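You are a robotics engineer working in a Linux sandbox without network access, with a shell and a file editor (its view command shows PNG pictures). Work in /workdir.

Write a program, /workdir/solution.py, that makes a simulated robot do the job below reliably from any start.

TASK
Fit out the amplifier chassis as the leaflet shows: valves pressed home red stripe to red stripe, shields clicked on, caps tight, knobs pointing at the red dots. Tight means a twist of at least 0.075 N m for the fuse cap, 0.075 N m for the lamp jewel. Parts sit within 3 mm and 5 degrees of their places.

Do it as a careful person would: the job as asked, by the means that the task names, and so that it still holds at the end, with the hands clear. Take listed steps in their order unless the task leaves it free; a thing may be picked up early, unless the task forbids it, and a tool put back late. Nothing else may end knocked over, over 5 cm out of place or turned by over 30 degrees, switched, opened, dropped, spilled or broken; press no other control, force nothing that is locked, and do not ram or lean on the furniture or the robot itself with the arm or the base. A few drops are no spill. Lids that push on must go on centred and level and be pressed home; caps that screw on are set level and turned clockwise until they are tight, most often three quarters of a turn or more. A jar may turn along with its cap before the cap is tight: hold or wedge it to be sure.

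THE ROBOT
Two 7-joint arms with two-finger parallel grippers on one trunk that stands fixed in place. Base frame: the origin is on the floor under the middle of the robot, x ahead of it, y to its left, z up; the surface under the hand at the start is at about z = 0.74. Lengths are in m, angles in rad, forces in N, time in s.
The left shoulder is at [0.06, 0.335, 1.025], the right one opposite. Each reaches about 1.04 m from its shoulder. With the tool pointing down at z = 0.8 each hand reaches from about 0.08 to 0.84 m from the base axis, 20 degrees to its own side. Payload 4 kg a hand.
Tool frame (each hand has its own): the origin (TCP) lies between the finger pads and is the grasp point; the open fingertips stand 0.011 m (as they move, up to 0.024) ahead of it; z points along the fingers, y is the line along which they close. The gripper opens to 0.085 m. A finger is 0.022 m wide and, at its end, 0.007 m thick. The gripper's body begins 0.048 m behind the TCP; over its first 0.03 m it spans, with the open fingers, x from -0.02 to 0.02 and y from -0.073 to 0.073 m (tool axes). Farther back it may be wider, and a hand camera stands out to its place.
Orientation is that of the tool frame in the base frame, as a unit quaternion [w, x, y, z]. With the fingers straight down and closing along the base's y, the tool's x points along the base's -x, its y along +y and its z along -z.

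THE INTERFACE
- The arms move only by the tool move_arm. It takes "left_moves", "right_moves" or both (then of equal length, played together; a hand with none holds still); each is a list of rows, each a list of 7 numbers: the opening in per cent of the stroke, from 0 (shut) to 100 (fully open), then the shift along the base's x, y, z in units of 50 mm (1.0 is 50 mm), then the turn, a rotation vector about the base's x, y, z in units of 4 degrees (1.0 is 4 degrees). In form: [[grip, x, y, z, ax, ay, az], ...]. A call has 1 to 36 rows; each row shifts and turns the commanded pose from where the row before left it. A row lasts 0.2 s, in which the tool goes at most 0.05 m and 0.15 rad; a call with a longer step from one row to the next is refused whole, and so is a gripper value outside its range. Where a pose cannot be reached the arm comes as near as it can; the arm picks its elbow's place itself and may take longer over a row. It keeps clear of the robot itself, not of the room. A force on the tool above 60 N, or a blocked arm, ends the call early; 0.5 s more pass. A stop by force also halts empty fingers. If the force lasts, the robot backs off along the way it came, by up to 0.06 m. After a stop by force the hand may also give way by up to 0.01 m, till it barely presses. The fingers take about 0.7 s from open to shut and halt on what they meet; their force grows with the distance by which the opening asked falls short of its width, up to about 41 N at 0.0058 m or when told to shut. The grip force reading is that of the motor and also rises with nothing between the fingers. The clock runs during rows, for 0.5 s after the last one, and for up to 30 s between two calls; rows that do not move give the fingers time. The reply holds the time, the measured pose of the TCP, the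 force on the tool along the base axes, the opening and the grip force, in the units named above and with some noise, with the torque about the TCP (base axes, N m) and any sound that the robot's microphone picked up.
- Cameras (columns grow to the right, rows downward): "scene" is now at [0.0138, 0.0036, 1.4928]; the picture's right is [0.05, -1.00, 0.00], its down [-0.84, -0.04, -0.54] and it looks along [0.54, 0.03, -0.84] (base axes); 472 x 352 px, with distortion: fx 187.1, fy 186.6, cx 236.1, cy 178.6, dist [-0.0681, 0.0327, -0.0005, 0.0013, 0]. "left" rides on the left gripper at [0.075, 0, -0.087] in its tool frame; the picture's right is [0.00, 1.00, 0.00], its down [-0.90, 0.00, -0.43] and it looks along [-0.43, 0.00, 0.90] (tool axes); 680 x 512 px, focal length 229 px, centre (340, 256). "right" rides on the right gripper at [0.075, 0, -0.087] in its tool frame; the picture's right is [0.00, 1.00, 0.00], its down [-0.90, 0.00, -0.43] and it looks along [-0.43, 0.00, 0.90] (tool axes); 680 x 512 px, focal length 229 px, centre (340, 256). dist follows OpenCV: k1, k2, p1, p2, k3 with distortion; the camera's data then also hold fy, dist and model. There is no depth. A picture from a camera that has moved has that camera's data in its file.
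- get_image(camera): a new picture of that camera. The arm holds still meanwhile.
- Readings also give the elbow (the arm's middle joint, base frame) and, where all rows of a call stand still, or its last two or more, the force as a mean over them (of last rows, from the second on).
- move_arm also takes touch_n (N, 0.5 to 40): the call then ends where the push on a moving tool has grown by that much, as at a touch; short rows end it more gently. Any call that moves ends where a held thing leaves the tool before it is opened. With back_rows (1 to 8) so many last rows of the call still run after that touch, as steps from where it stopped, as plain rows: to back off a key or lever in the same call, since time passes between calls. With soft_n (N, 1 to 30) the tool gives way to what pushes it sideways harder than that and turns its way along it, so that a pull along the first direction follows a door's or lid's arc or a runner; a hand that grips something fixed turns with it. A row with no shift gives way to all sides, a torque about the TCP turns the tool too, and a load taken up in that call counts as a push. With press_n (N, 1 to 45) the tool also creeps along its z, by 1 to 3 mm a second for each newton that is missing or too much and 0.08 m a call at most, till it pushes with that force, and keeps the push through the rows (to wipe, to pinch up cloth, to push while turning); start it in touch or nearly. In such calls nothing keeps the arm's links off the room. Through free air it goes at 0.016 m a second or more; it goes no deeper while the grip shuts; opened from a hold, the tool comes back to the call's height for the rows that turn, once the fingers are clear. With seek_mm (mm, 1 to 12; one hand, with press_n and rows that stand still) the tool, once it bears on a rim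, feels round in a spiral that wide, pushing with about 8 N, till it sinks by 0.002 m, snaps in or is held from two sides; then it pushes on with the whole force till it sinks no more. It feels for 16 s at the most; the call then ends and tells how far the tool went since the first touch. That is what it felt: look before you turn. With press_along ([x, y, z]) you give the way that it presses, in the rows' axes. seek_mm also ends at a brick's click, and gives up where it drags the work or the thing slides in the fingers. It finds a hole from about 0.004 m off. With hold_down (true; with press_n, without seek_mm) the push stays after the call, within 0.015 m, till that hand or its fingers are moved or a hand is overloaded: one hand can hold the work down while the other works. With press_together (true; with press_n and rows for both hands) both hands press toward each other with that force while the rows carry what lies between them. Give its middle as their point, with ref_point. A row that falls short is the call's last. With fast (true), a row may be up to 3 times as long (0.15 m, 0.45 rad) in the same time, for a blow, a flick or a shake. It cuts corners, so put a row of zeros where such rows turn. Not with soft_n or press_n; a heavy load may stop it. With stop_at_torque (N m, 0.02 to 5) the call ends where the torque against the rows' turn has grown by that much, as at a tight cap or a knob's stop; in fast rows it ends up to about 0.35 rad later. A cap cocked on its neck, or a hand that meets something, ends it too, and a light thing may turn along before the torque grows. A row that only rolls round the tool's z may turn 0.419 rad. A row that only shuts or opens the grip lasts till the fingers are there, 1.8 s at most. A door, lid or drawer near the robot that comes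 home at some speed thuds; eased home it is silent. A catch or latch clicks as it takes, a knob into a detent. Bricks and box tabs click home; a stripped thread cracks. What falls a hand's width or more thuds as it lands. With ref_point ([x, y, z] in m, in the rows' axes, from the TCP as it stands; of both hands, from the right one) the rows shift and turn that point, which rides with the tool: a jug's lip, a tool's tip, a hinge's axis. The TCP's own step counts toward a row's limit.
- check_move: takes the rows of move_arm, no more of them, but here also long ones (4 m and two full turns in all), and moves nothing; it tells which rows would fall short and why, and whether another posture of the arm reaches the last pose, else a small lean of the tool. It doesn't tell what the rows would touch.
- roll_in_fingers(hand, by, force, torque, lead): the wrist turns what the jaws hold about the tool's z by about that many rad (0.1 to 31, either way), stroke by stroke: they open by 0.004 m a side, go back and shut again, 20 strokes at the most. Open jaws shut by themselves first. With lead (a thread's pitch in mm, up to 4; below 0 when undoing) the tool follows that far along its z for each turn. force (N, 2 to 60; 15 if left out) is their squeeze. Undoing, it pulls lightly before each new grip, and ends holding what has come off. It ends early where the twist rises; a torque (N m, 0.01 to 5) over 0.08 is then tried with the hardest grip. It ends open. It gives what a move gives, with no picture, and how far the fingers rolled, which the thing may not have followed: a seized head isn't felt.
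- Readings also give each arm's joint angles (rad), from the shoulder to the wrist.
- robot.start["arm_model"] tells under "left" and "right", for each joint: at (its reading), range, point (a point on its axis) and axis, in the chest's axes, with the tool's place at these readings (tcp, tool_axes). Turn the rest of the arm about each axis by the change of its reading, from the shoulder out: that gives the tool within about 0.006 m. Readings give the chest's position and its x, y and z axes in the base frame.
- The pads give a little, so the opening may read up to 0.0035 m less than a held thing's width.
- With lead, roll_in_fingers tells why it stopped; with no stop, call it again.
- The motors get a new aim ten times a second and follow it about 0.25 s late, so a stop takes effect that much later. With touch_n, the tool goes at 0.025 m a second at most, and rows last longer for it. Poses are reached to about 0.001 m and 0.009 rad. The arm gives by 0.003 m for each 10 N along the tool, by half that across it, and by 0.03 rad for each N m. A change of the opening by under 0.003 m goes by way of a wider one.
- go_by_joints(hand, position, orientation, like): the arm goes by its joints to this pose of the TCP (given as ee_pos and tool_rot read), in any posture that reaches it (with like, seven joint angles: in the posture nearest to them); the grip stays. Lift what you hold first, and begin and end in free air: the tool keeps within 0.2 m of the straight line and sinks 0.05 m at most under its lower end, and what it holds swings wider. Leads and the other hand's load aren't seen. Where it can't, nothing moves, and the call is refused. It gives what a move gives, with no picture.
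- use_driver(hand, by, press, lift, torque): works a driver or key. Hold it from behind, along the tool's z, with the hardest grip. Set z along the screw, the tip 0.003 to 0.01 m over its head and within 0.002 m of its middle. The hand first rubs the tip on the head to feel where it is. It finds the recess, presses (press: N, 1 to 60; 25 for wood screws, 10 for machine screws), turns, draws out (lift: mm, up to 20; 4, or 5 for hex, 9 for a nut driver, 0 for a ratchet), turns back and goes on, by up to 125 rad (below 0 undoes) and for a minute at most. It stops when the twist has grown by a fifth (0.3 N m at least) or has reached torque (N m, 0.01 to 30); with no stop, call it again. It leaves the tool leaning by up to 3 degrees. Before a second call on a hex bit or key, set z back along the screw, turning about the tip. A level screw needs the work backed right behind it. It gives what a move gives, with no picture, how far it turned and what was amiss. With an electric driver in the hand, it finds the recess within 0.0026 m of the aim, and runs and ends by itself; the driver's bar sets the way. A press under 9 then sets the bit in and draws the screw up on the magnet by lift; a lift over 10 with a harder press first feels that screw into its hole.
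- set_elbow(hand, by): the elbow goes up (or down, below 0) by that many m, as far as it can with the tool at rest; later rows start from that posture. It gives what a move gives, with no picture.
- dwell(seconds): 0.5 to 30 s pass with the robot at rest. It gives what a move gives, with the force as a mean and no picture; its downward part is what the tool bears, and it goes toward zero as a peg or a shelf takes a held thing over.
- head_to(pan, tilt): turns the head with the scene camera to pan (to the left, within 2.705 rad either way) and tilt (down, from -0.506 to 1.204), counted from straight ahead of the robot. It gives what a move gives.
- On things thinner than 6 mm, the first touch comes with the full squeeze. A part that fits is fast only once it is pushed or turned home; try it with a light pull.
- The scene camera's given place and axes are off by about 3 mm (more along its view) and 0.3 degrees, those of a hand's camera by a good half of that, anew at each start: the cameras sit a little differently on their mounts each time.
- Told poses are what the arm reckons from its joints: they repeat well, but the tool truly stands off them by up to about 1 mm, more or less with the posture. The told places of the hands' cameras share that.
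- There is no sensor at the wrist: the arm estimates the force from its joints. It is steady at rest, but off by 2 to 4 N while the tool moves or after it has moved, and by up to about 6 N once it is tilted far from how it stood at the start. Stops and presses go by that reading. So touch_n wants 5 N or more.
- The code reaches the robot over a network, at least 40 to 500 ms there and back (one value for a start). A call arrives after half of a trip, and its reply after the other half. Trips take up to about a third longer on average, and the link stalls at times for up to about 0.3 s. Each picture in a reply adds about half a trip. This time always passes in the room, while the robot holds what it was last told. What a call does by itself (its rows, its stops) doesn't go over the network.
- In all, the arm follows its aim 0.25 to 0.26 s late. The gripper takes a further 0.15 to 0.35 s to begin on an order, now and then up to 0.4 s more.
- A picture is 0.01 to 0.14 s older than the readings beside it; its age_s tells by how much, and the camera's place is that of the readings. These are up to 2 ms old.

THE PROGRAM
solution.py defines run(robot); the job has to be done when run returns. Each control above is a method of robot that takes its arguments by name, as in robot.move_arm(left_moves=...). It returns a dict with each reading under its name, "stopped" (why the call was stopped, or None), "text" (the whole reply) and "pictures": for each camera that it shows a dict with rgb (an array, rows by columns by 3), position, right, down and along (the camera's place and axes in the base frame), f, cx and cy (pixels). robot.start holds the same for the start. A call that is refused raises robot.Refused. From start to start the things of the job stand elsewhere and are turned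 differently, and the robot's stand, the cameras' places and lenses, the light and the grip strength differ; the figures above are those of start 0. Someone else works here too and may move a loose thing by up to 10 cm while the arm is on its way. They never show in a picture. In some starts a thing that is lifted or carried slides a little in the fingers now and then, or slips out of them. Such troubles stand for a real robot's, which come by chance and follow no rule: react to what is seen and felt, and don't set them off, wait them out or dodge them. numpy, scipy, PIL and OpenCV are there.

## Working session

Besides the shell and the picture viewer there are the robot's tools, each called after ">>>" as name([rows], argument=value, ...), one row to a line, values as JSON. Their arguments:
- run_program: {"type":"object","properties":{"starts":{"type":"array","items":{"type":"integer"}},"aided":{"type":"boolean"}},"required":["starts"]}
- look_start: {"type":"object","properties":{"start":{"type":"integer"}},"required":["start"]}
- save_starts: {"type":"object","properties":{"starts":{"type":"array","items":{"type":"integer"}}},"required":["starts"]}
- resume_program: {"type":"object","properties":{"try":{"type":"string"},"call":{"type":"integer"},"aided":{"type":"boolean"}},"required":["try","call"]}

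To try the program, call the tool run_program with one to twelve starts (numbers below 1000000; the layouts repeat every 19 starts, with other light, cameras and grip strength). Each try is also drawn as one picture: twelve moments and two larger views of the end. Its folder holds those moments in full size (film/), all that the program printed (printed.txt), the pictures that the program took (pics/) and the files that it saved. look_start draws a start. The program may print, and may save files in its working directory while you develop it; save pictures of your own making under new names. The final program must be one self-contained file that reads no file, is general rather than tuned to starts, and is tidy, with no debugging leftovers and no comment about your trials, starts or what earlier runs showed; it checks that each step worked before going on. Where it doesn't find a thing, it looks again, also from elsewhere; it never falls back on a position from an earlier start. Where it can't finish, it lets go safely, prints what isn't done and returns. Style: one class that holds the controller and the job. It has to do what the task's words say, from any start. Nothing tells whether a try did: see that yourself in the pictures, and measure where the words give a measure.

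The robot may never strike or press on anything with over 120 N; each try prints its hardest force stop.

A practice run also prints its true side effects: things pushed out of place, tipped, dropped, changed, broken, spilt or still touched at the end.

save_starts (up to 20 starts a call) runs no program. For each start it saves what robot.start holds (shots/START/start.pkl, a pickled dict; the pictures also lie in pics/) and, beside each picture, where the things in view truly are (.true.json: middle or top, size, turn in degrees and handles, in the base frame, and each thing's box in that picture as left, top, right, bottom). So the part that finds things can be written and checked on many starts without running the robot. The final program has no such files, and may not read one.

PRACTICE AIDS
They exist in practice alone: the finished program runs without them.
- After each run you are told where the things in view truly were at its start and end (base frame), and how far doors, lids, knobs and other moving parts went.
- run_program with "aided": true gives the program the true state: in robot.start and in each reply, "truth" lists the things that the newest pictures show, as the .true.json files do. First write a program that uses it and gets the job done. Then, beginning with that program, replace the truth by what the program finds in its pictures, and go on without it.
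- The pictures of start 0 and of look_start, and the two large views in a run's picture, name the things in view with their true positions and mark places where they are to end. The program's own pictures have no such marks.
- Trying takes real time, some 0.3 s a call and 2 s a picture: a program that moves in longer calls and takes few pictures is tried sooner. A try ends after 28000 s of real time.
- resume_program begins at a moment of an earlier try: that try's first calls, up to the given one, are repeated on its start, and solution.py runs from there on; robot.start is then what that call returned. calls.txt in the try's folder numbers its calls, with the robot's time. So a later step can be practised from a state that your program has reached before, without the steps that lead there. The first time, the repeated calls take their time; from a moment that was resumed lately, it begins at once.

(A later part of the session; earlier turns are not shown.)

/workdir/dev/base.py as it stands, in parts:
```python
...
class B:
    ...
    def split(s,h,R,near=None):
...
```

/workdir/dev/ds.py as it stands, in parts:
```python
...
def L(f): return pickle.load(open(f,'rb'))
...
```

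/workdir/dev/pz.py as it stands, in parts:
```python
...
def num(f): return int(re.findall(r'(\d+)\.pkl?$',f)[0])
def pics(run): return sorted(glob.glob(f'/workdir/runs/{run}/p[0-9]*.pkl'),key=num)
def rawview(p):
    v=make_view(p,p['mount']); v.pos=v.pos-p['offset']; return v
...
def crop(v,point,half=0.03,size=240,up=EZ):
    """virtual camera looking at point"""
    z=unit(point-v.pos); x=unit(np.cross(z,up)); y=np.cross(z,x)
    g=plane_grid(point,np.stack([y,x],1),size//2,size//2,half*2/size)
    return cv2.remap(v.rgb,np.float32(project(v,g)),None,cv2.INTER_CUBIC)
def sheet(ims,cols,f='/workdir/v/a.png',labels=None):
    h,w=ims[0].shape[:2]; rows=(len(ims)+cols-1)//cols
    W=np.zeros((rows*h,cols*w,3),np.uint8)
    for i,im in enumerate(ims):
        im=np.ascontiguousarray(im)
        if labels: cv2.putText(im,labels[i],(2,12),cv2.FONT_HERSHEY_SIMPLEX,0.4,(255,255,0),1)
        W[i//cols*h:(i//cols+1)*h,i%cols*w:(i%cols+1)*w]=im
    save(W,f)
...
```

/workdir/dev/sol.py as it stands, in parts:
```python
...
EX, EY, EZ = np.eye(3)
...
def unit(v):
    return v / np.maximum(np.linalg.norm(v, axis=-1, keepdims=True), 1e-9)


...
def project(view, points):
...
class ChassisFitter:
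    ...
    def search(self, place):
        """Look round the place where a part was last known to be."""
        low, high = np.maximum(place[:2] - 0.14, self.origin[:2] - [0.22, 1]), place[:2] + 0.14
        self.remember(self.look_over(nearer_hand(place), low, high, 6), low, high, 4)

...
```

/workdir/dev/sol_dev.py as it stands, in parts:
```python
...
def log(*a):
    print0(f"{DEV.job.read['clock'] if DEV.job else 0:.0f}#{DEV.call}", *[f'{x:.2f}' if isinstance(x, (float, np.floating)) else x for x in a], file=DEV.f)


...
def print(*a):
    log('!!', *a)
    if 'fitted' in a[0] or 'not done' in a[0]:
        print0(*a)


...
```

```bash
cd /workdir; ls runs/030_start227 | grep -v '^p[0-9]' | tr '\n' ' '; ls runs/030_start227/film; cat > dev/q50.py <<'E'
from pz import *
import sys
run='030_start227'
for f in ['on_591','noway_594','on_594','noway_596','noway_598','on_598','on_611']:
    try: s=L(f'/workdir/runs/{run}/{f}.pk')
    except Exception as e: print(f,e); continue
    r=s['read']
    print(f, 'pos',np.array(r['left_ee_pos'])*1000,'F',r['left_ft_force'],'T',r['left_ft_torque'],'q',r['left_joint angles'],'elb',r['left_elbow'],'w',r['left_gripper_width'],r['stopped'])
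    print('    right', r['right_ee_pos'], r['right_joint angles'])
    print('    ', [l for l in r['text'].split('\n') if not l.startswith(('left_','right_','chest','head','clock'))])
E
cd dev; OMP_NUM_THREADS=1 python q50.py
```

```text
calls.txt check_158.pk check_195.pk check_234.pk check_271.pk check_311.pk check_348.pk check_385.pk check_396.pk check_415.pk check_452.pk check_489.pk check_527.pk check_569.pk film film.png grasp_134.pk grasp_170.pk grasp_207.pk grasp_246.pk grasp_285.pk grasp_323.pk grasp_360.pk grasp_396.pk grasp_427.pk grasp_464.pk grasp_501.pk grasp_541.pk grasp_581.pk log.txt noway_594.pk noway_596.pk noway_598.pk noway_7.pk noway_9.pk on_143.pk on_179.pk on_216.pk on_254.pk on_294.pk on_331.pk on_369.pk on_436.pk on_473.pk on_510.pk on_551.pk on_591.pk on_594.pk on_596.pk on_598.pk on_611.pk pics printed.txt search_638.pk solution.py survey_1048.pk survey_1104.pk survey_122.pk survey_60.pk survey_685.pk survey_729.pk survey_785.pk survey_841.pk survey_921.pk survey_978.pk 00_0s.png
01_48s.png
02_93s.png
03_162s.png
04_232s.png
05_369s.png
06_566s.png
07_780s.png
08_1022s.png
09_1259s.png
10_1471s.png
11_1681s.png
on_591 pos [808.6 274.9 832.5] F [0.0, 1.7, -3.4] T [-0.27, -0.19, -0.08] q [0.103, 1.122, -0.251, 0.749, 0.56, 1.107, 2.042] elb [0.4369, 0.297, 1.2089] w 0.0284 None
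    right [0.3613, -0.6289, 0.9704] [-0.902, 0.354, -0.161, 1.682, 0.063, 1.108, 2.468]
     ["left joints allow a turn about the tool's z of: [1.047, -5.585]"]
noway_594 pos [662.  -61.9 891.4] F [0.5, 0.2, 2.7] T [-0.01, 0.09, 0.05] q [0.541, 0.929, 0.178, 0.955, -0.459, 1.049, -2.145] elb [0.352, 0.1609, 1.2759] w 0.0272 None
    right [0.3612, -0.6288, 0.9705] [-0.902, 0.354, -0.161, 1.682, 0.063, 1.108, 2.468]
     ["left joints allow a turn about the tool's z of: [5.76, -1.047]"]
on_594 pos [662.  -61.9 891.4] F [0.5, 0.2, 2.7] T [-0.01, 0.09, 0.05] q [0.541, 0.929, 0.178, 0.955, -0.459, 1.049, -2.145] elb [0.352, 0.1609, 1.2759] w 0.0272 None
    right [0.3612, -0.6288, 0.9705] [-0.902, 0.354, -0.161, 1.682, 0.063, 1.108, 2.468]
     ["left joints allow a turn about the tool's z of: [5.76, -1.047]"]
noway_596 pos [662.7 -62.3 891.6] F [-2.8, 1.8, 9.7] T [0.12, 0.03, 0.11] q [0.539, 0.937, 0.178, 0.935, -0.461, 1.066, -2.15] elb [0.3551, 0.1601, 1.273] w 0.0272 None
    right [0.3609, -0.6288, 0.9706] [-0.902, 0.354, -0.161, 1.682, 0.063, 1.108, 2.468]
     ["left joints allow a turn about the tool's z of: [5.76, -1.047]"]
noway_598 pos [463.1   7.3 859.3] F [-0.6, 2.7, -2.1] T [-0.32, 0.03, 0.18] q [0.209, 0.838, -0.374, 1.393, -0.202, 1.119, -0.33] elb [0.3651, 0.2708, 1.3081] w 0.0275 None
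    right [0.3613, -0.6289, 0.9704] [-0.902, 0.354, -0.161, 1.682, 0.063, 1.108, 2.468]
     ["left joints allow a turn about the tool's z of: [4.363, -3.142]"]
on_598 pos [463.1   7.3 859.3] F [-0.6, 2.7, -2.1] T [-0.32, 0.03, 0.18] q [0.209, 0.838, -0.374, 1.393, -0.202, 1.119, -0.33] elb [0.3651, 0.2708, 1.3081] w 0.0275 None
    right [0.3613, -0.6289, 0.9704] [-0.902, 0.354, -0.161, 1.682, 0.063, 1.108, 2.468]
     ["left joints allow a turn about the tool's z of: [4.363, -3.142]"]
on_611 pos [464.5   9.4 868.9] F [-0.9, 1.7, -2.5] T [-0.18, 0.02, 0.08] q [0.136, 0.789, -0.333, 1.522, -0.424, 1.011, -0.595] elb [0.3551, 0.295, 1.3229] w 0.0272 None
    right [0.3609, -0.6301, 0.9704] [-1.122, 0.391, -0.466, 1.672, 0.19, 1.122, 2.344]
     ["right joints allow a turn about the tool's z of: [6.283, -1.571]"]
```

```bash
cd /workdir/dev; cat > q51.py <<'E'
from pz import *
run='030_start227'
ims=[];lab=[]
for n in (555,586,603,606,609,614):
    p=L(f'/workdir/runs/{run}/p{n}.pkl'); ims.append(cv2.resize(p['rgb'],None,fx=0.9,fy=0.9)); lab.append(str(n))
sheet([np.uint8(255*(i/255.)**0.6) for i in ims],3,labels=lab)
E
OMP_NUM_THREADS=1 python q51.py
```

```text
(no output)
```

View /workdir/v/a.png

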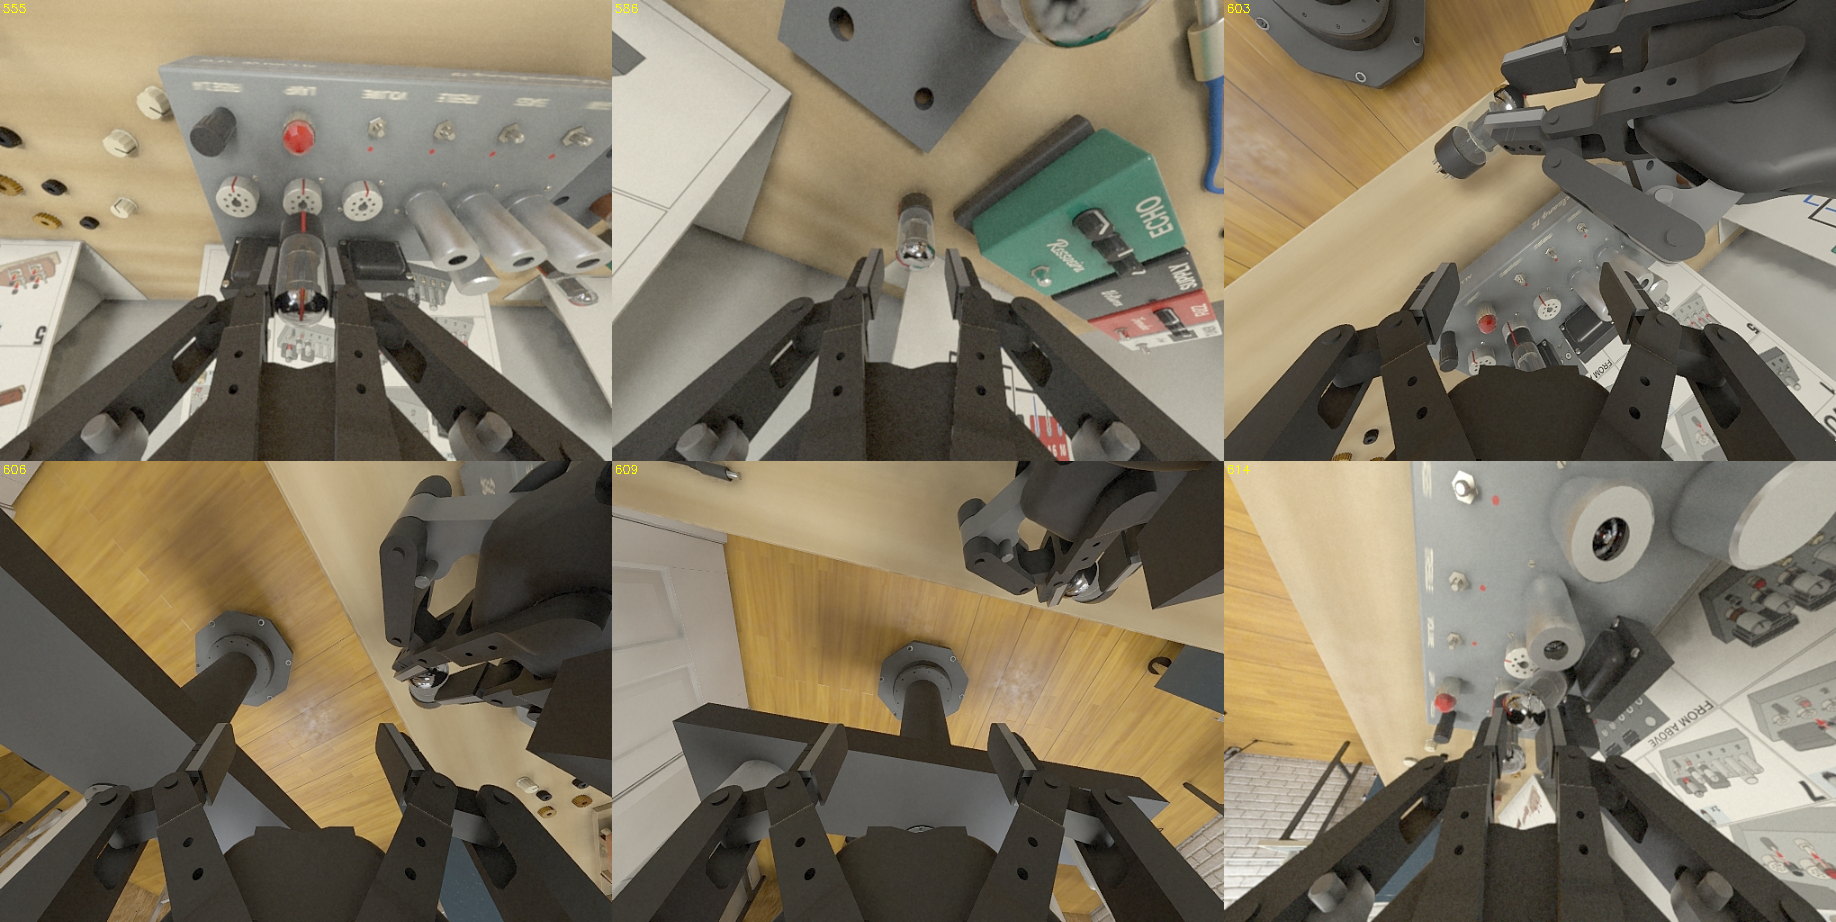

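```bash
cd /workdir; cat > dev/q52.py <<'E'
import glob,re,collections
import numpy as np
H=collections.defaultdict(list)
for f in sorted(glob.glob('/workdir/runs/0[123]*/log.txt')):
    if f.split('/')[-2]<'017': continue
    kind=None; last=None
    for l in open(f):
        m=re.search(r'hover (.*?)@',l)
        if m: kind=m[1]; first=True
        m=re.search(r'  touch \[(.*?)\]',l)
        if m and first:
            first=False
            H[kind].append((float(m[1].split()[2]),f.split('/')[-2],l.split()[0]))
for k,v in H.items():
    z=np.array([a[0] for a in v]); print(k,len(z),np.percentile(z,[0,5,25,50,75,95,100]).round(1), sorted(v)[-5:])
E
python dev/q52.py; grep -H SLIP runs/0[123]*/log.txt | cut -c6-90; ls runs/*/log.txt | wc -l; grep -H -A1 'noway' runs/0[23]*/log.txt | grep -E 'noway' | awk '{n=NF; e=$(n-1); gsub(/\[/,"",e); if (e+0<30 && e+0>3) print}' | cut -c6-170 | head -20
```

```text
bulb 65 [-0.9 -0.7 -0.3 -0.1  0.4 10.1 10.6] [(10.0, '029_start131', '190#152'), (10.1, '019_start44', '212#155'), (10.2, '030_start220', '268#159'), (10.4, '030_start233', '185#150'), (10.6, '019_start35', '238#156')]
fuse 62 [-1.  -0.4 -0.2  0.1 17.8 18.2 18.4] [(18.2, '019_start38', '273#188'), (18.2, '030_start233', '248#189'), (18.3, '021_start64', '937#401'), (18.3, '022_start58', '260#191'), (18.4, '019_start47', '273#188')]
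jewel 62 [0.6 1.7 2.  2.1 2.3 2.6 4.3] [(2.6, '029_start118', '386#259'), (2.6, '029_start150', '410#233'), (3.6, '019_start35', '357#234'), (3.6, '030_start233', '306#227'), (4.3, '022_start67', '305#226')]
fuse cap 62 [-0.1  1.7  2.1  2.2  2.3 13.6 14. ] [(13.2, '030_start234', '486#272'), (13.6, '018_start2', '586#298'), (13.8, '030_start233', '465#307'), (13.9, '018_start11', '631#384'), (14.0, '030_start254', '631#388')]
small valve 182 [-0.4  3.2  3.9  4.3  4.7  5.5  8.5] [(6.6, '028_start200', '585#309'), (6.9, '019_start40', '825#379'), (7.0, '018_start1', '663#309'), (7.2, '022_start58', '542#309'), (8.5, '018_start2', '757#375')]
shield 176 [-3.9 -0.8 -0.4 -0.2 10.1 11.8 18.5] [(12.7, '028_start242', '940#436'), (13.2, '020_start32', '1250#691'), (13.2, '022_start36', '1196#669'), (13.4, '029_start131', '753#457'), (18.5, '028_start109', '778#449')]
power valve 115 [ 4.9  5.2  5.5  6.   7.9 13.4 23.1] [(13.8, '020_start46', '1043#651'), (13.9, '020_start48', '1243#676'), (14.2, '022_start51', '1193#700'), (21.8, '017_start14', '1048#574'), (23.1, '020_start41', '1395#643')]
rectifier 63 [ 1.7  2.5  5.2  6.1  8.  13.5 15.4] [(13.3, '029_start119', '1116#662'), (13.5, '019_start45', '1178#689'), (13.6, '022_start36', '1425#798'), (14.5, '030_start254', '1335#808'), (15.4, '030_start233', '1191#730')]
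knob 224 [-1.  -0.6 -0.4 -0.2  8.9  9.9 10.3] [(10.2, '029_start131', '1165#714'), (10.2, '030_start220', '1379#726'), (10.3, '020_start54', '1242#707'), (10.3, '022_start42', '1095#726'), (10.3, '030_start207', '1247#749')]
016_start7/log.txt:934#616   SLIP at [-54 -75  19]
019_start34/log.txt:1246#677   SLIP at [-119 -136   42]
030_start227/log.txt:1087#618   SLIP at [ -4 -21  72]
82
022_start37/log.txt:7#9   noway left [-20  -1  90] [ 0. -0.  0.] -> [-20  -1  90] [25.  0.  0.] route [ 0.6 25. ]
024_start108/log.txt:5#8   noway left [-60 290 296] [ 0.   0.  -0.1] -> [-20   0  90] [25.  0.  0.] route [358.3  25. ]
028_start113/log.txt:7#9   noway left [-20   0  90] [ 0.  0. -0.] -> [-20   0  90] [25.  0.  0.] route [ 0.6 25. ]
028_start113/log.txt:1225#665   noway left [  -4 -116   88] [-15.6 -10.5 310. ] -> [  -3 -117  111] [-16.8 -10.9 -57.1] route [23.4  1.4]
029_start151/log.txt:7#9   noway left [-20   0  90] [ 0. -0.  0.] -> [-20   0  90] [25.  0.  0.] route [ 0.6 25. ]
030_start227/log.txt:7#9   noway left [-20   0  90] [0. 0. 0.] -> [-20   0  90] [25.  0.  0.] route [ 0.5 25. ]
030_start227/log.txt:990#594   noway left [145 325  36] [ 12.8 -15.5  40.1] -> [ -2 -13  89] [-19.2  -6.2 -72. ] route [5.5 0.6]
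030_start227/log.txt:992#596   noway left [ -2 -12  95] [-19.4  -6.7 287.9] -> [ -2 -13  89] [-19.2  -6.2 -72. ] route [5.7 0.2]
030_start227/log.txt:1027#598   noway left [ -1 -12  95] [-19.3  -6.2 287.9] -> [-198   57   74] [-19.2  20.5 176.4] route [11.1  0.6]
```

View /workdir/runs/030_start227/film/11_1681s.png

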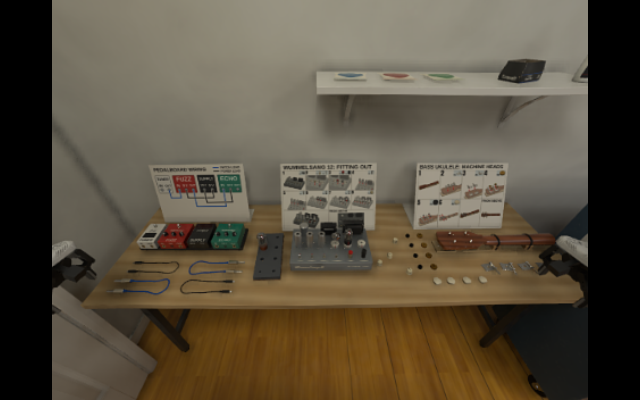

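```bash
cd /workdir/dev; cat > q53.py <<'E'
from pz import *
run='030_start227'
ims=[];lab=[]
for f in pics(run):
    n=num(f)
    if 615<n<700:
        p=L(f); v=rawview(p); c=np.array([0.681,-0.07,0.832])
        uv=project(v,c[None])[0]
        if 0<uv[0]<680 and 0<uv[1]<512 and np.linalg.norm(v.pos-c)<0.33:
            ims.append(crop(v,c,0.08,300,EZ if abs(unit(c-v.pos)[2])<0.9 else EX)); lab.append(str(n))
print(lab)
sheet([np.uint8(255*(i/255.)**0.6) for i in ims[:10]],5,labels=lab)
E
OMP_NUM_THREADS=1 python q53.py; grep -n -B6 -A10 '1048#574' ../runs/017_start14/log.txt | cut -c1-200 | head -30;  grep -n -B6 -A8 '1395#643' ../runs/020_start41/log.txt | cut -c1-200 | head -30
```

```text
['623', '626', '629', '632', '635', '638', '657', '660', '675']
119-1020#559 grasp left slant 0 insert 1.17 [ 0.  0. 70.]
120-1027#563   glimpse 0.87 power valve@[202 267 -15] tilt 0 tr 1.00 mark -134.6 |err [0.7 0.8 0. ] ttilt 0 merr -0.6
121-1034#567   shut 28.40 32.60 off [ 0.5 -0.4  0.3] F [-1.0, -0.2, 1.2]
122-1036#568 on left insert 1.04 [-0.   0.1 20. ]
123-1044#571   load power valve@[  0 -18  68] tilt 0 tr 1.00 mark 180.0 |err [0.6 0.8 7.4] ttilt 2 merr -2.0 turned 5.69 sg 1.72
124-1044#571   hover power valve@[  0 -18  68] tilt 0 tr 1.00 mark -174.3 |err [0.6 0.8 7.4] ttilt 2 merr 3.7 marks 5 [0.1 0.1 0. ]
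125:1048#574   touch [ 0.3  0.2 21.8] False [-0.1, 0.4, 1.6]
126-1048#575   > move_arm {'press_n': 25, 'seek_mm': 3} stopped in row 6 (left hand): it sank and bears again, or is held from two sides; the commanded pose is now the measured one ['the left tool wen
127-1054#575   seek [-0.2  1.8  7.8] True [1.5, -1.7, -0.5]
128-1068#585 check power valve@[ -1 -17  41] tilt 0 tr 0.85 mark 177.3 |err [-0.2  0.5  0. ] ttilt 1 merr 1.3 sg 0.70 off [-0.8  0.8  0. ] other 0.11 [0.6 0.6 0.7] 2.11 True
129-1089#596 check power valve@[  0 -17  41] tilt 0 tr 0.83 mark 177.0 |err [0.8 0.7 0. ] ttilt 1 merr 1.0 sg 0.51 off [0.2 1.  0. ] other 0.04 [ 0.2  0.  -0.4] 2.11 True
130-1089#596 grasp right slant 0 insert 0.56 [  0.   0. -60.]
131-1099#600   glimpse 0.74 power valve@[  0 -17  42] tilt 1 tr 0.85 mark 174.7 |err [0.3 0.7 0. ] ttilt 1 merr -1.3
132-1106#604   shut 27.70 33.00 off [-0.2  0.2  0.6] F [1.1, 0.6, 2.1]
133-1120#615 check power valve@[  0 -17  41] tilt 0 tr 0.85 mark -178.4 |err [0.2 0.3 0. ] ttilt 1 merr -0.4 sg 0.67 off [-0.4  0.6  0. ] other 0.05 [ 0.3 -0.  -0.2] 1.79 True
134-1146#629 seen left rectifier@[ 26 330 -23] tilt 51 tr 0.91 mark 150.0 |err [0.8 0.5 0.4] ttilt 51 sg 0.79 was 0.97
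135-1146#629 grasp left slant 20 insert 2.94 [ -31.6   -7.8 -105.6]
137-1363#628 grasp left slant 0 insert 0.54 [ 0.  0. 60.]
138-1372#632   glimpse 0.79 power valve@[166 285 -15] tilt 0 tr 0.97 mark 176.5
139-1381#636   shut 27.70 36.90 off [0.7 0.3 0.8] F [-0.8, 1.1, -1.0]
140-1384#637 on left insert 0.54 [ 0. -0. 60.]
141-1390#640   load power valve@[  0 -19  68] tilt 0 tr 0.97 mark 179.7 turned -1.13 sg 7.62
142-1390#640   hover power valve@[  0 -19  68] tilt 0 tr 0.97 mark 179.7 marks 5 [-0.2  0.1  0. ]
143:1395#643   touch [ 0.2  0.2 23.1] False [-0.4, 0.7, -3.4]
144-1395#644   > move_arm {'press_n': 25, 'seek_mm': 3} stopped in row 6 (left hand): it sank and bears again, or is held from two sides; the commanded pose is now the measured one ['the left tool wen
145-1399#644   seek [ 0.3 -1.1  9.8] True [0.2, 2.6, -0.5]
146-1415#654 check power valve@[  1 -19  41] tilt 0 tr 0.79 mark 177.8 sg 0.61 off [ 1.  -0.6  0. ] other 0.04 [ 0.4 -0.4  0.9] 0.97 True
147-1440#666 seen left rectifier@[-40 328 -38] tilt 90 tr 0.91 mark -69.0 sg 0.41 was 1.01
148-1440#666 grasp right slant 90 pass 3.81 [   9.3    3.6 -159. ]
149-1456#672   glimpse 0.79 rectifier@[-39 328 -38] tilt 90 tr 0.97 mark -70.0
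150-1464#676   shut 35.60 36.40 off [ 0.5 -0.2 -0. ] F [0.9, -2.4, 1.7]
151-1467#677 on right pass 3.60 
```

View /workdir/v/a.png

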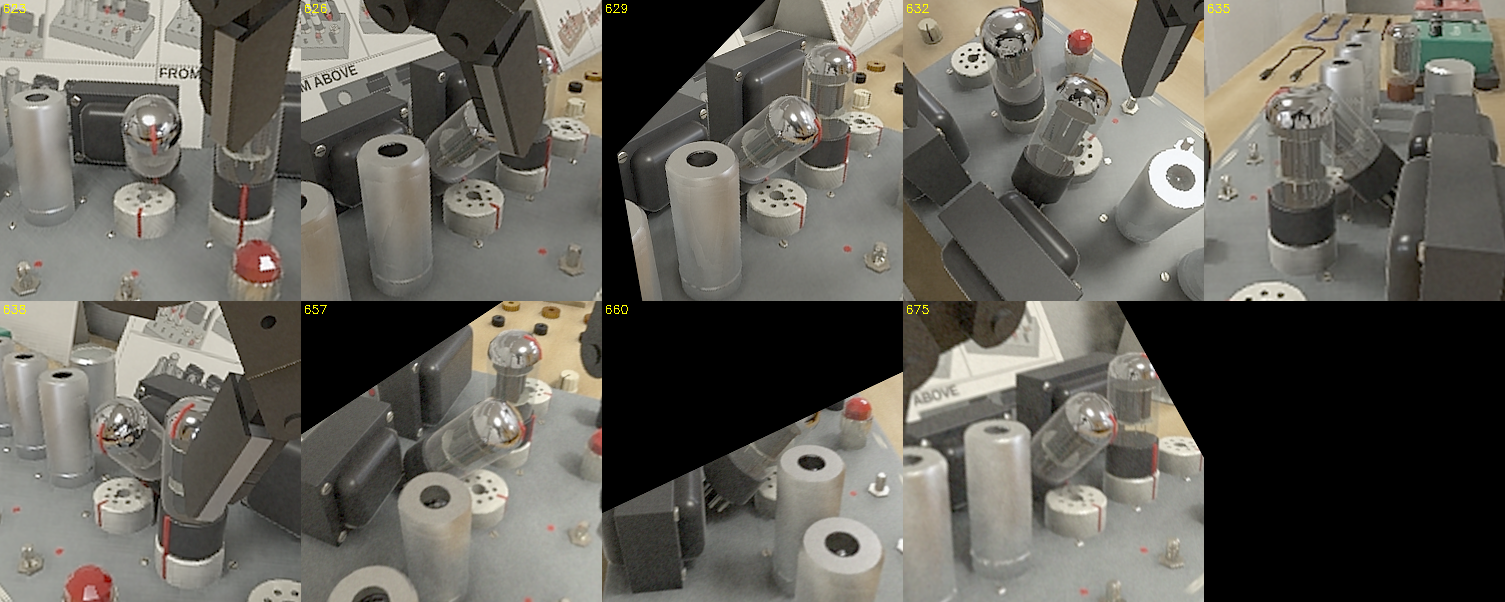

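```bash
cd /workdir; grep -n '^def \|^[A-Z_]* = ' src/b_see.py | cut -c1-150; sed -n '/^def polish/,/^def strongest/p' src/b_see.py
```

```text
4:def make_view(picture, mount=np.zeros(6)):
13:def project(view, points):
25:def lookup(image, pixels):
30:def blur(image, sigma):
34:def set_depth(view, boxes):
61:def hand_mask(view, tcp, axes, width):
70:def develop(view, boxes, hidden, bench_colour):
94:def channels(colour):
100:def likeness(colour, ranges):
111:def shape(length, sides=(), rims=(), dome=None, bands=(), faces=()):
163:MATERIALS = {
177:SHAPES = {
204:CLEAR = {'fuse': 1.45, 'bulb': 1.35, 'fuse cap': 1.55, 'jewel': 1.4, 'knob': 1.48, 'shield': 1.5, 'small valve': 1.12,
207:BASE_STRIPE = [(s, 15.8, 0) for s in range(17, 33, 3)]
208:SOCKET_STRIPE = [(s, 16.2, 0) for s in (3, 5, 7, 9)]
209:MARK = {'small valve': [(s, 10.8, 0) for s in range(12, 46, 4)]
217:IN_RACK = {'fuse': 4, 'bulb': 8, 'small valve': 13, 'power valve': 6, 'rectifier': 6}
219:CUES = {
231:MODELS = {name: shape(**spec) for name, spec in SHAPES.items()}
235:def rate(views, kind, tops, axes, coarse=False):
274:def length_of(kind):
278:def radius_of(kind):
282:def middle_of(part):
286:def lowest(kind, tops, axes):
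294:def balls(kind, tops, axes):
302:def merit(views, kind, tops, axes, solids, coarse=False):
317:def polish(views, kind, middle, axis, solids, freedom, steps=(3, 1.5, 0.8, 0.4, 0.2)):
343:def appeal(views, part):
349:def settle(views, part, solids):
376:def best_views(views, point, count):
383:def shares(views, materials, low, high, step):
402:def cue_points(views, cues, solids, low, high, count):
419:DIRECTIONS = np.array([turn(EZ, 360 * k / n) @ turn(EY, tilt) @ EZ
424:def find_parts(views, kinds, solids, low, high, count=12):
458:def strongest(parts):
467:def trust(part):
471:def overlap(a, b):
476:def read_mark(view, part, line, radial, offsets):
487:def spot_mark(views, part):
504:def trace_line(view, part, line, mark):
514:def trace_mark(view, part, mark):
529:def refine_mark(sights, mark):
537:def find_mark(views, part):
546:def match_stripes(views, site, mark):
def polish(views, kind, middle, axis, solids, freedom, steps=(3, 1.5, 0.8, 0.4, 0.2)):
    """Move a part to where it fits the views best.

    It may 'slide' level, 'sidle' across the first view, 'shift' any way, 'swivel' as it lies, or go 'free'.
    """
    half = length_of(kind) / 2
    if solids is not None:
        solids = [b for b in solids if box_gap(b, middle) < half + 0.03]
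    for step in steps:
        for _ in range(6):
            u, v = across(axis)
            sideways = unit(np.cross(axis, middle - views[0].pos))
            shifts = {'slide': (EX, EY), 'sidle': (sideways,), 'swivel': (u, axis)}.get(freedom, (u, v, axis))
            tilts = {'swivel': (u,), 'free': (u, v)}.get(freedom, ())
            lever = step * MM / 2 / max(half, 0.012)
            moves = [(np.zeros(3), axis)] + [(s * step * MM * d, axis) for d in shifts for s in (-1, 1)]
            moves += [(s * lever * half * end * d, unit(axis + s * lever * d)) for d in tilts for s in (-1, 1) for end in (-1, 1)]
            middles, axes = middle + np.array([m[0] for m in moves]), np.array([m[1] for m in moves])
            score = merit(views, kind, middles + half * axes, axes, solids, coarse=step > 2)
            best = score.argmax()
            middle, axis = middles[best], axes[best]
            if best == 0:
                break
    return Record(kind=kind, top=middle + half * axis, axis=axis, score=score[best], mark=None)


def appeal(views, part):
    """The score by which poses of one part are compared; it is the pins that tell a small valve's ends apart."""
    tipped = part.kind == 'small valve' and part.axis[2] < 0.75
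    return part.score + (0.4 * rate(views, 'pins', part.top[None], part.axis[None])[0][0] - 0.1 if tipped else 0)


def settle(views, part, solids):
    """Fit the part as leaning freely, and as standing or lying on what is under it, which is likelier."""
    kind, half = part.kind, length_of(part.kind) / 2
    ends = (1, -1) if part.axis[2] < 0.75 else (1,)
    free = max((polish(views, kind, middle_of(part), end * part.axis, solids, 'free') for end in ends),
               key=lambda p: appeal(views, p))
    middle, rests = middle_of(free), []
    levels = [BENCH_Z] + [b.centre[2] + b.half[2] for b in solids
                          if b.axes[2, 2] > 0.99 and box_gap(b, np.array([*middle[:2], b.centre[2]])) < 0.003]
    if free.axis[2] > 0.75:
        if kind in IN_RACK and any(b.name == 'rack' and box_gap(b, free.top - 1.8 * half * EZ) < 0.01 for b in solids):
            levels.append(BENCH_Z + IN_RACK[kind] * MM)
        rests += [([*free.top[:2], z + half], EZ, 'slide', 0.1) for z in levels]
    if free.axis[2] < -0.75:
        rests += [([*middle[:2], z + half], axis, 'slide', bonus) for z in levels for axis, bonus in ((-EZ, 0.05), (EZ, 0.1))]
    if abs(free.axis[2]) < 0.6:
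        rests += [([*middle[:2], z + radius_of(kind)], unit(free.axis * [end, end, 0]), 'swivel', 0.08)
                  for z in levels for end in (1, -1)]
    fits = [free]
    for start, axis, freedom, bonus in rests:
        if abs(start[2] - middle[2]) < 0.008:
            fits.append(polish(views, kind, np.array(start), axis, solids, freedom))
            fits[-1].score += bonus
    free.score -= 0.12 * (half < 0.02)
    return max(fits, key=lambda p: appeal(views, p))


def best_views(views, point, count):
    """The nearest views that show the point."""
    shown = [v for v in views
             if lookup(v.depth, project(v, point[None, None]))[0, 0] * MM > (point - v.pos) @ v.axes[:, 2] - 0.01 > 0]
    return sorted(shown, key=lambda v: np.linalg.norm(v.pos - point))[:count]


def shares(views, materials, low, high, step):
    """For each cell (z, x, y) of a grid and each material: the share of the views that show it there."""
    xs, ys, zs = (np.arange(a, b + step / 2, step, dtype=np.float32) for a, b in zip(low, high))
    total = np.zeros((len(zs), len(xs), len(ys), len(materials)), np.float32)
    amount = np.full(total.shape[:3], 0.5, np.float32)
    for v in views:
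        maps = np.dstack([cv2.convertScaleAbs(blur(likeness(v.colour, MATERIALS[m]), 1), alpha=255) for m in materials])
        rot, f, c = np.float32(v.axes), np.float32(v.f), np.float32(v.c)
        flat = xs[:, None, None] * rot[0] + ys[:, None] * rot[1] - np.float32(v.pos @ v.axes)
        for k, z in enumerate(zs):
            p = flat + z * rot[2]
            pixels = p[..., :2] / np.maximum(p[..., 2:], 1e-3) * f + c
            weight = (lookup(v.depth, pixels) > p[..., 2] * 1000 - 3) * ramp(p[..., 2], 0.45, 0.25) * (p[..., 2] > 0.04)
            total[k] += lookup(maps, pixels).reshape(total.shape[1:]) * weight[..., None]
            amount[k] += weight
    total /= 255 * amount[..., None]
    return total, amount


def cue_points(views, cues, solids, low, high, count):
    """For each (material, size): the free places between low and high where the views agree on such a blob."""
    step = 0.003
    materials = sorted({m for m, _ in cues})
    share, _ = shares(views, materials, low, high, step)
    found = {}
    for material, size in cues:
        sigma = size * MM / step
        blob = np.array([blur(s, 0.5 * sigma) - 0.8 * blur(s, 1.4 * sigma) for s in share[..., materials.index(material)]])
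        k, i, j = np.nonzero((blob > 0.06) & (blob == maximum_filter(blob, (5, 2 * int(sigma) + 1, 2 * int(sigma) + 1))))
        points = (low + np.column_stack([i, j, k]) * step)[np.argsort(-blob[k, i, j])]
        for b in solids:
            points = points[box_gap(b, points) > (0.002 if b.name != 'rack' else -0.002)]
        found[material, size] = points[:count]
    return found


DIRECTIONS = np.array([turn(EZ, 360 * k / n) @ turn(EY, tilt) @ EZ
                       for tilt, n in ((0, 1), (20, 8), (40, 14), (65, 20), (90, 24), (115, 20), (140, 14), (180, 1))
                       for k in range(n)])


def find_parts(views, kinds, solids, low, high, count=12):
    """The poses of these kinds that the views support between low and high."""
    cues = cue_points(views, {c[:2] for kind in kinds for c in CUES[kind]}, solids, np.array(low), high, 5 * count)
    found = []
    for kind in kinds:
        guesses = []
        for material, size, depths in CUES[kind]:
            axes = np.tile(DIRECTIONS, (len(depths), 1))
            for point in cues[material, size]:
                near = best_views(views, point, 7)
                tops = point + axes * np.repeat(depths, len(DIRECTIONS))[:, None] * MM
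                sunk = np.maximum(BENCH_Z - lowest(kind, tops, axes), 0)
                tops[:, 2] += sunk
                able = np.flatnonzero(sunk < 0.012)
                if len(near) < 2 or not len(able):
                    continue
                score = merit(near[:5], kind, tops[able], axes[able], [b for b in solids if box_gap(b, point) < 0.1], True)
                for group in (abs(axes[able, 2]) > 0.99, abs(axes[able, 2]) < 0.99):
                    k = np.where(group, score, -9).argmax()
                    if group[k] and score[k] > 0.3:
                        guesses.append((score[k], near, Record(kind=kind, top=tops[able[k]], axis=axes[able[k]])))
        fits = []
        for _, near, guess in sorted(guesses, key=lambda g: -g[0])[:2 * count]:
            fit = polish(near, kind, middle_of(guess), guess.axis, solids, 'free' if abs(guess.axis[2]) < 0.99 else 'shift', (3, 1.5))
            fits.append((fit, near))
        kept = []
        for fit, near in sorted(fits, key=lambda f: -f[0].score):
            if len(kept) < count and fit.score > 0.5 and not any(
                    np.linalg.norm(fit.top - p.top) < 0.006 and angle(fit.axis, p.axis) < 25 for p in kept):
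                kept.append(settle(near, fit, solids))
        found += kept
    return found


def strongest(parts):
```

```bash
cd /workdir; sed -n '/^GRIP/,$p' src/d_plan.py
```

```text
GRIP = {'fuse': (9, 7, 0, 32), 'bulb': (11, 9, 3, 27), 'fuse cap': (13, 10, 0, 18), 'jewel': (18, 16, 4, 22),
        'knob': (13, 10, 0, 17), 'shield': (24, 14, 0, 67), 'small valve': (24, 20, 12, 49),
        'power valve': (28, 22, 12, 68), 'rectifier': (30, 22, 10, 82)}
ROLLS = np.arange(0, 360, 10)
SCREWED = ('jewel', 'fuse cap')
# The cost of standing a part on the bench for a new grip: the more, the likelier it topples.
STANDING = {'jewel': 2.2, 'fuse cap': 2.2, 'knob': 2.2, 'shield': 2.2, 'small valve': 3, 'fuse': 3, 'bulb': 3.5}


def open_width(kind):
    return round(2 * radius_of(kind) + 0.008, 3)


@lru_cache(maxsize=None)
def grips(kind):
    """Ways to hold a part: slant of the fingers to its axis, its top and axis in the tool frame, and a cost."""
    best, least, first, last = GRIP[kind]
    tip, ways = reach_of_tips(2 * radius_of(kind)), []
    body = fill([b for b in hand_boxes(2 * radius_of(kind)) if b.name not in ('finger', 'link')])
    for depth, cost in ((best, 0), (least, 0.6)):
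        ways.append(Record(kind=kind, slant=0, top=EZ * (tip - depth * MM), axis=-EZ, cost=cost, free=0))
    for slant, flip, depth, deep in product((20, 45, 65, 90, 115, 135), (1, -1), np.linspace(first + 3, last, 7), (1.6, 3.2, 5.5, 9)):
        sin, cos = np.sin(np.radians(slant)), np.cos(np.radians(slant))
        upper = depth - min(11 / sin, deep / max(-cos, 1e-3))
        lower = depth + min(11 / sin, deep / max(cos, 1e-3))
        covered = min(lower, last) - max(upper, first)
        if covered > 7:
            axis = np.array([flip * sin, 0, -cos])
            middle = (min(lower, last) + max(upper, first)) / 2
            cost = ramp(covered, 16, 7) + ramp(deep + 6 * abs(cos), 9, 0) + abs(middle - SHAPES[kind]['length'] / 2) / 60
            way = Record(kind=kind, slant=slant, top=EZ * (tip - deep * MM) + depth * MM * axis, axis=axis, cost=cost,
                         free=upper - 13 * abs(cos) / sin)
            if (gap_to(way, body[:, :3]) - body[:, 3]).min() > 0.002:
                ways.append(way)
    return ways


def tool_poses(held, top, axis):
    """The poses of the tool, rolled round the axis, that put a held part's top and axis here."""
    frame = np.stack([np.cross(EY, held.axis), EY, held.axis], 1)
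    level = across(axis)[0] if abs(axis[2]) > 0.995 else unit(np.cross(EZ, axis))
    rolls = Rotation.from_rotvec(np.outer(np.radians(ROLLS), axis)).as_matrix()
    axes = rolls @ np.stack([np.cross(level, axis), level, axis], 1) @ frame.T
    return top - axes @ held.top, axes


def is_lying(part):
    return abs(part.axis[2]) < 0.2


def grip_poses(grip, part, rolling):
    """The tool's poses for this grip and their extra cost. A part that can roll may be taken a little off centre."""
    pos, axes = tool_poses(grip, part.top, part.axis)
    offsets = np.array([0, -0.0025, 0.0025] if rolling else [0])
    pos = pos + np.multiply.outer(offsets, axes[:, :, 1])
    return pos.reshape(-1, 3), np.tile(axes, (len(offsets), 1, 1)), np.repeat(300 * abs(offsets), len(axes))


def fingertips(pos, axes, width):
    """The corners of the fingers' ends at each pose."""
    tips = np.array([(x, y * (width / 2 + out), reach_of_tips(width))
                     for x in (-0.011, 0, 0.011) for y in (-1, 1) for out in (0.002, 0.008)])
    return pos[:, None] + tips @ axes.transpose(0, 2, 1)


def shifts_to_room(part, things, front):
    """Level shifts that take a part past things to where it has more room, and not beyond x = front; the best first."""
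    def gaps(points):
        return np.min([gap_to(thing, points) for thing in things], 0)

    def room(points):
        return sum(np.minimum(gaps(points + z * EZ), 0.03 + z / 2).mean() for z in (0, 0.04, 0.08))

    centres, radius = balls(part.kind, part.top, part.axis)
    things = [thing for thing in things if bounds(thing)[1][2] > lowest(part.kind, part.top, part.axis) + 0.004]
    worth, in_hole = {}, gaps(centres).min() < radius - 0.005
    for degrees, length in () if in_hole else product(range(0, 360, 20), (0.02, 0.04, 0.06)):
        shift = turn(EZ, bearing(part.axis) + degrees) @ EX * length
        path = centres + np.linspace(0, 1, 7)[:, None, None] * shift
        if gaps(path).min() > min(gaps(centres).min(), radius) - 0.001 and path[-1, :, 0].min() > min(front, centres[:, 0].min()):
            worth[tuple(shift)] = room(path[-1]) - room(centres) + 0.01 * abs(unit(shift) @ part.axis) - 0.1 * length
    return np.array([shift for shift in sorted(worth, key=worth.get, reverse=True) if worth[shift] > 0])


def glancing(part, pos, axes, shift):
    """For each pose: how far (m) the shut fingers pass from the middle stretch of the part as they shift."""
    fingers = hand_balls(0)[hand_balls(0)[:, 4] > 0, :3]
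    points = pos[:, None] + fingers @ axes.transpose(0, 2, 1)
    cores = middle_of(part) + np.outer(np.linspace(-0.3, 0.3, 7), part.axis) * length_of(part.kind)
    return np.linalg.norm(np.cross(points[:, :, None] - cores, unit(shift)), axis=-1).min((1, 2))


def ways_on(grip):
    """What can be done with a part that is held like this, and what each way costs in itself."""
    kind, costs = grip.kind, {'lay': 7}
    if grip.slant <= (0 if kind in SCREWED else 45):
        costs['insert'] = grip.slant / 18
    if kind in STANDING and grip.slant <= 90:
        costs['stand'] = STANDING[kind]
    if grip.slant >= 65 and grip.free > GRIP[kind][1] + 3:
        costs['pass'] = 3
    elif length_of(kind) > 0.05:
        costs['pass'] = 6
    return costs
```

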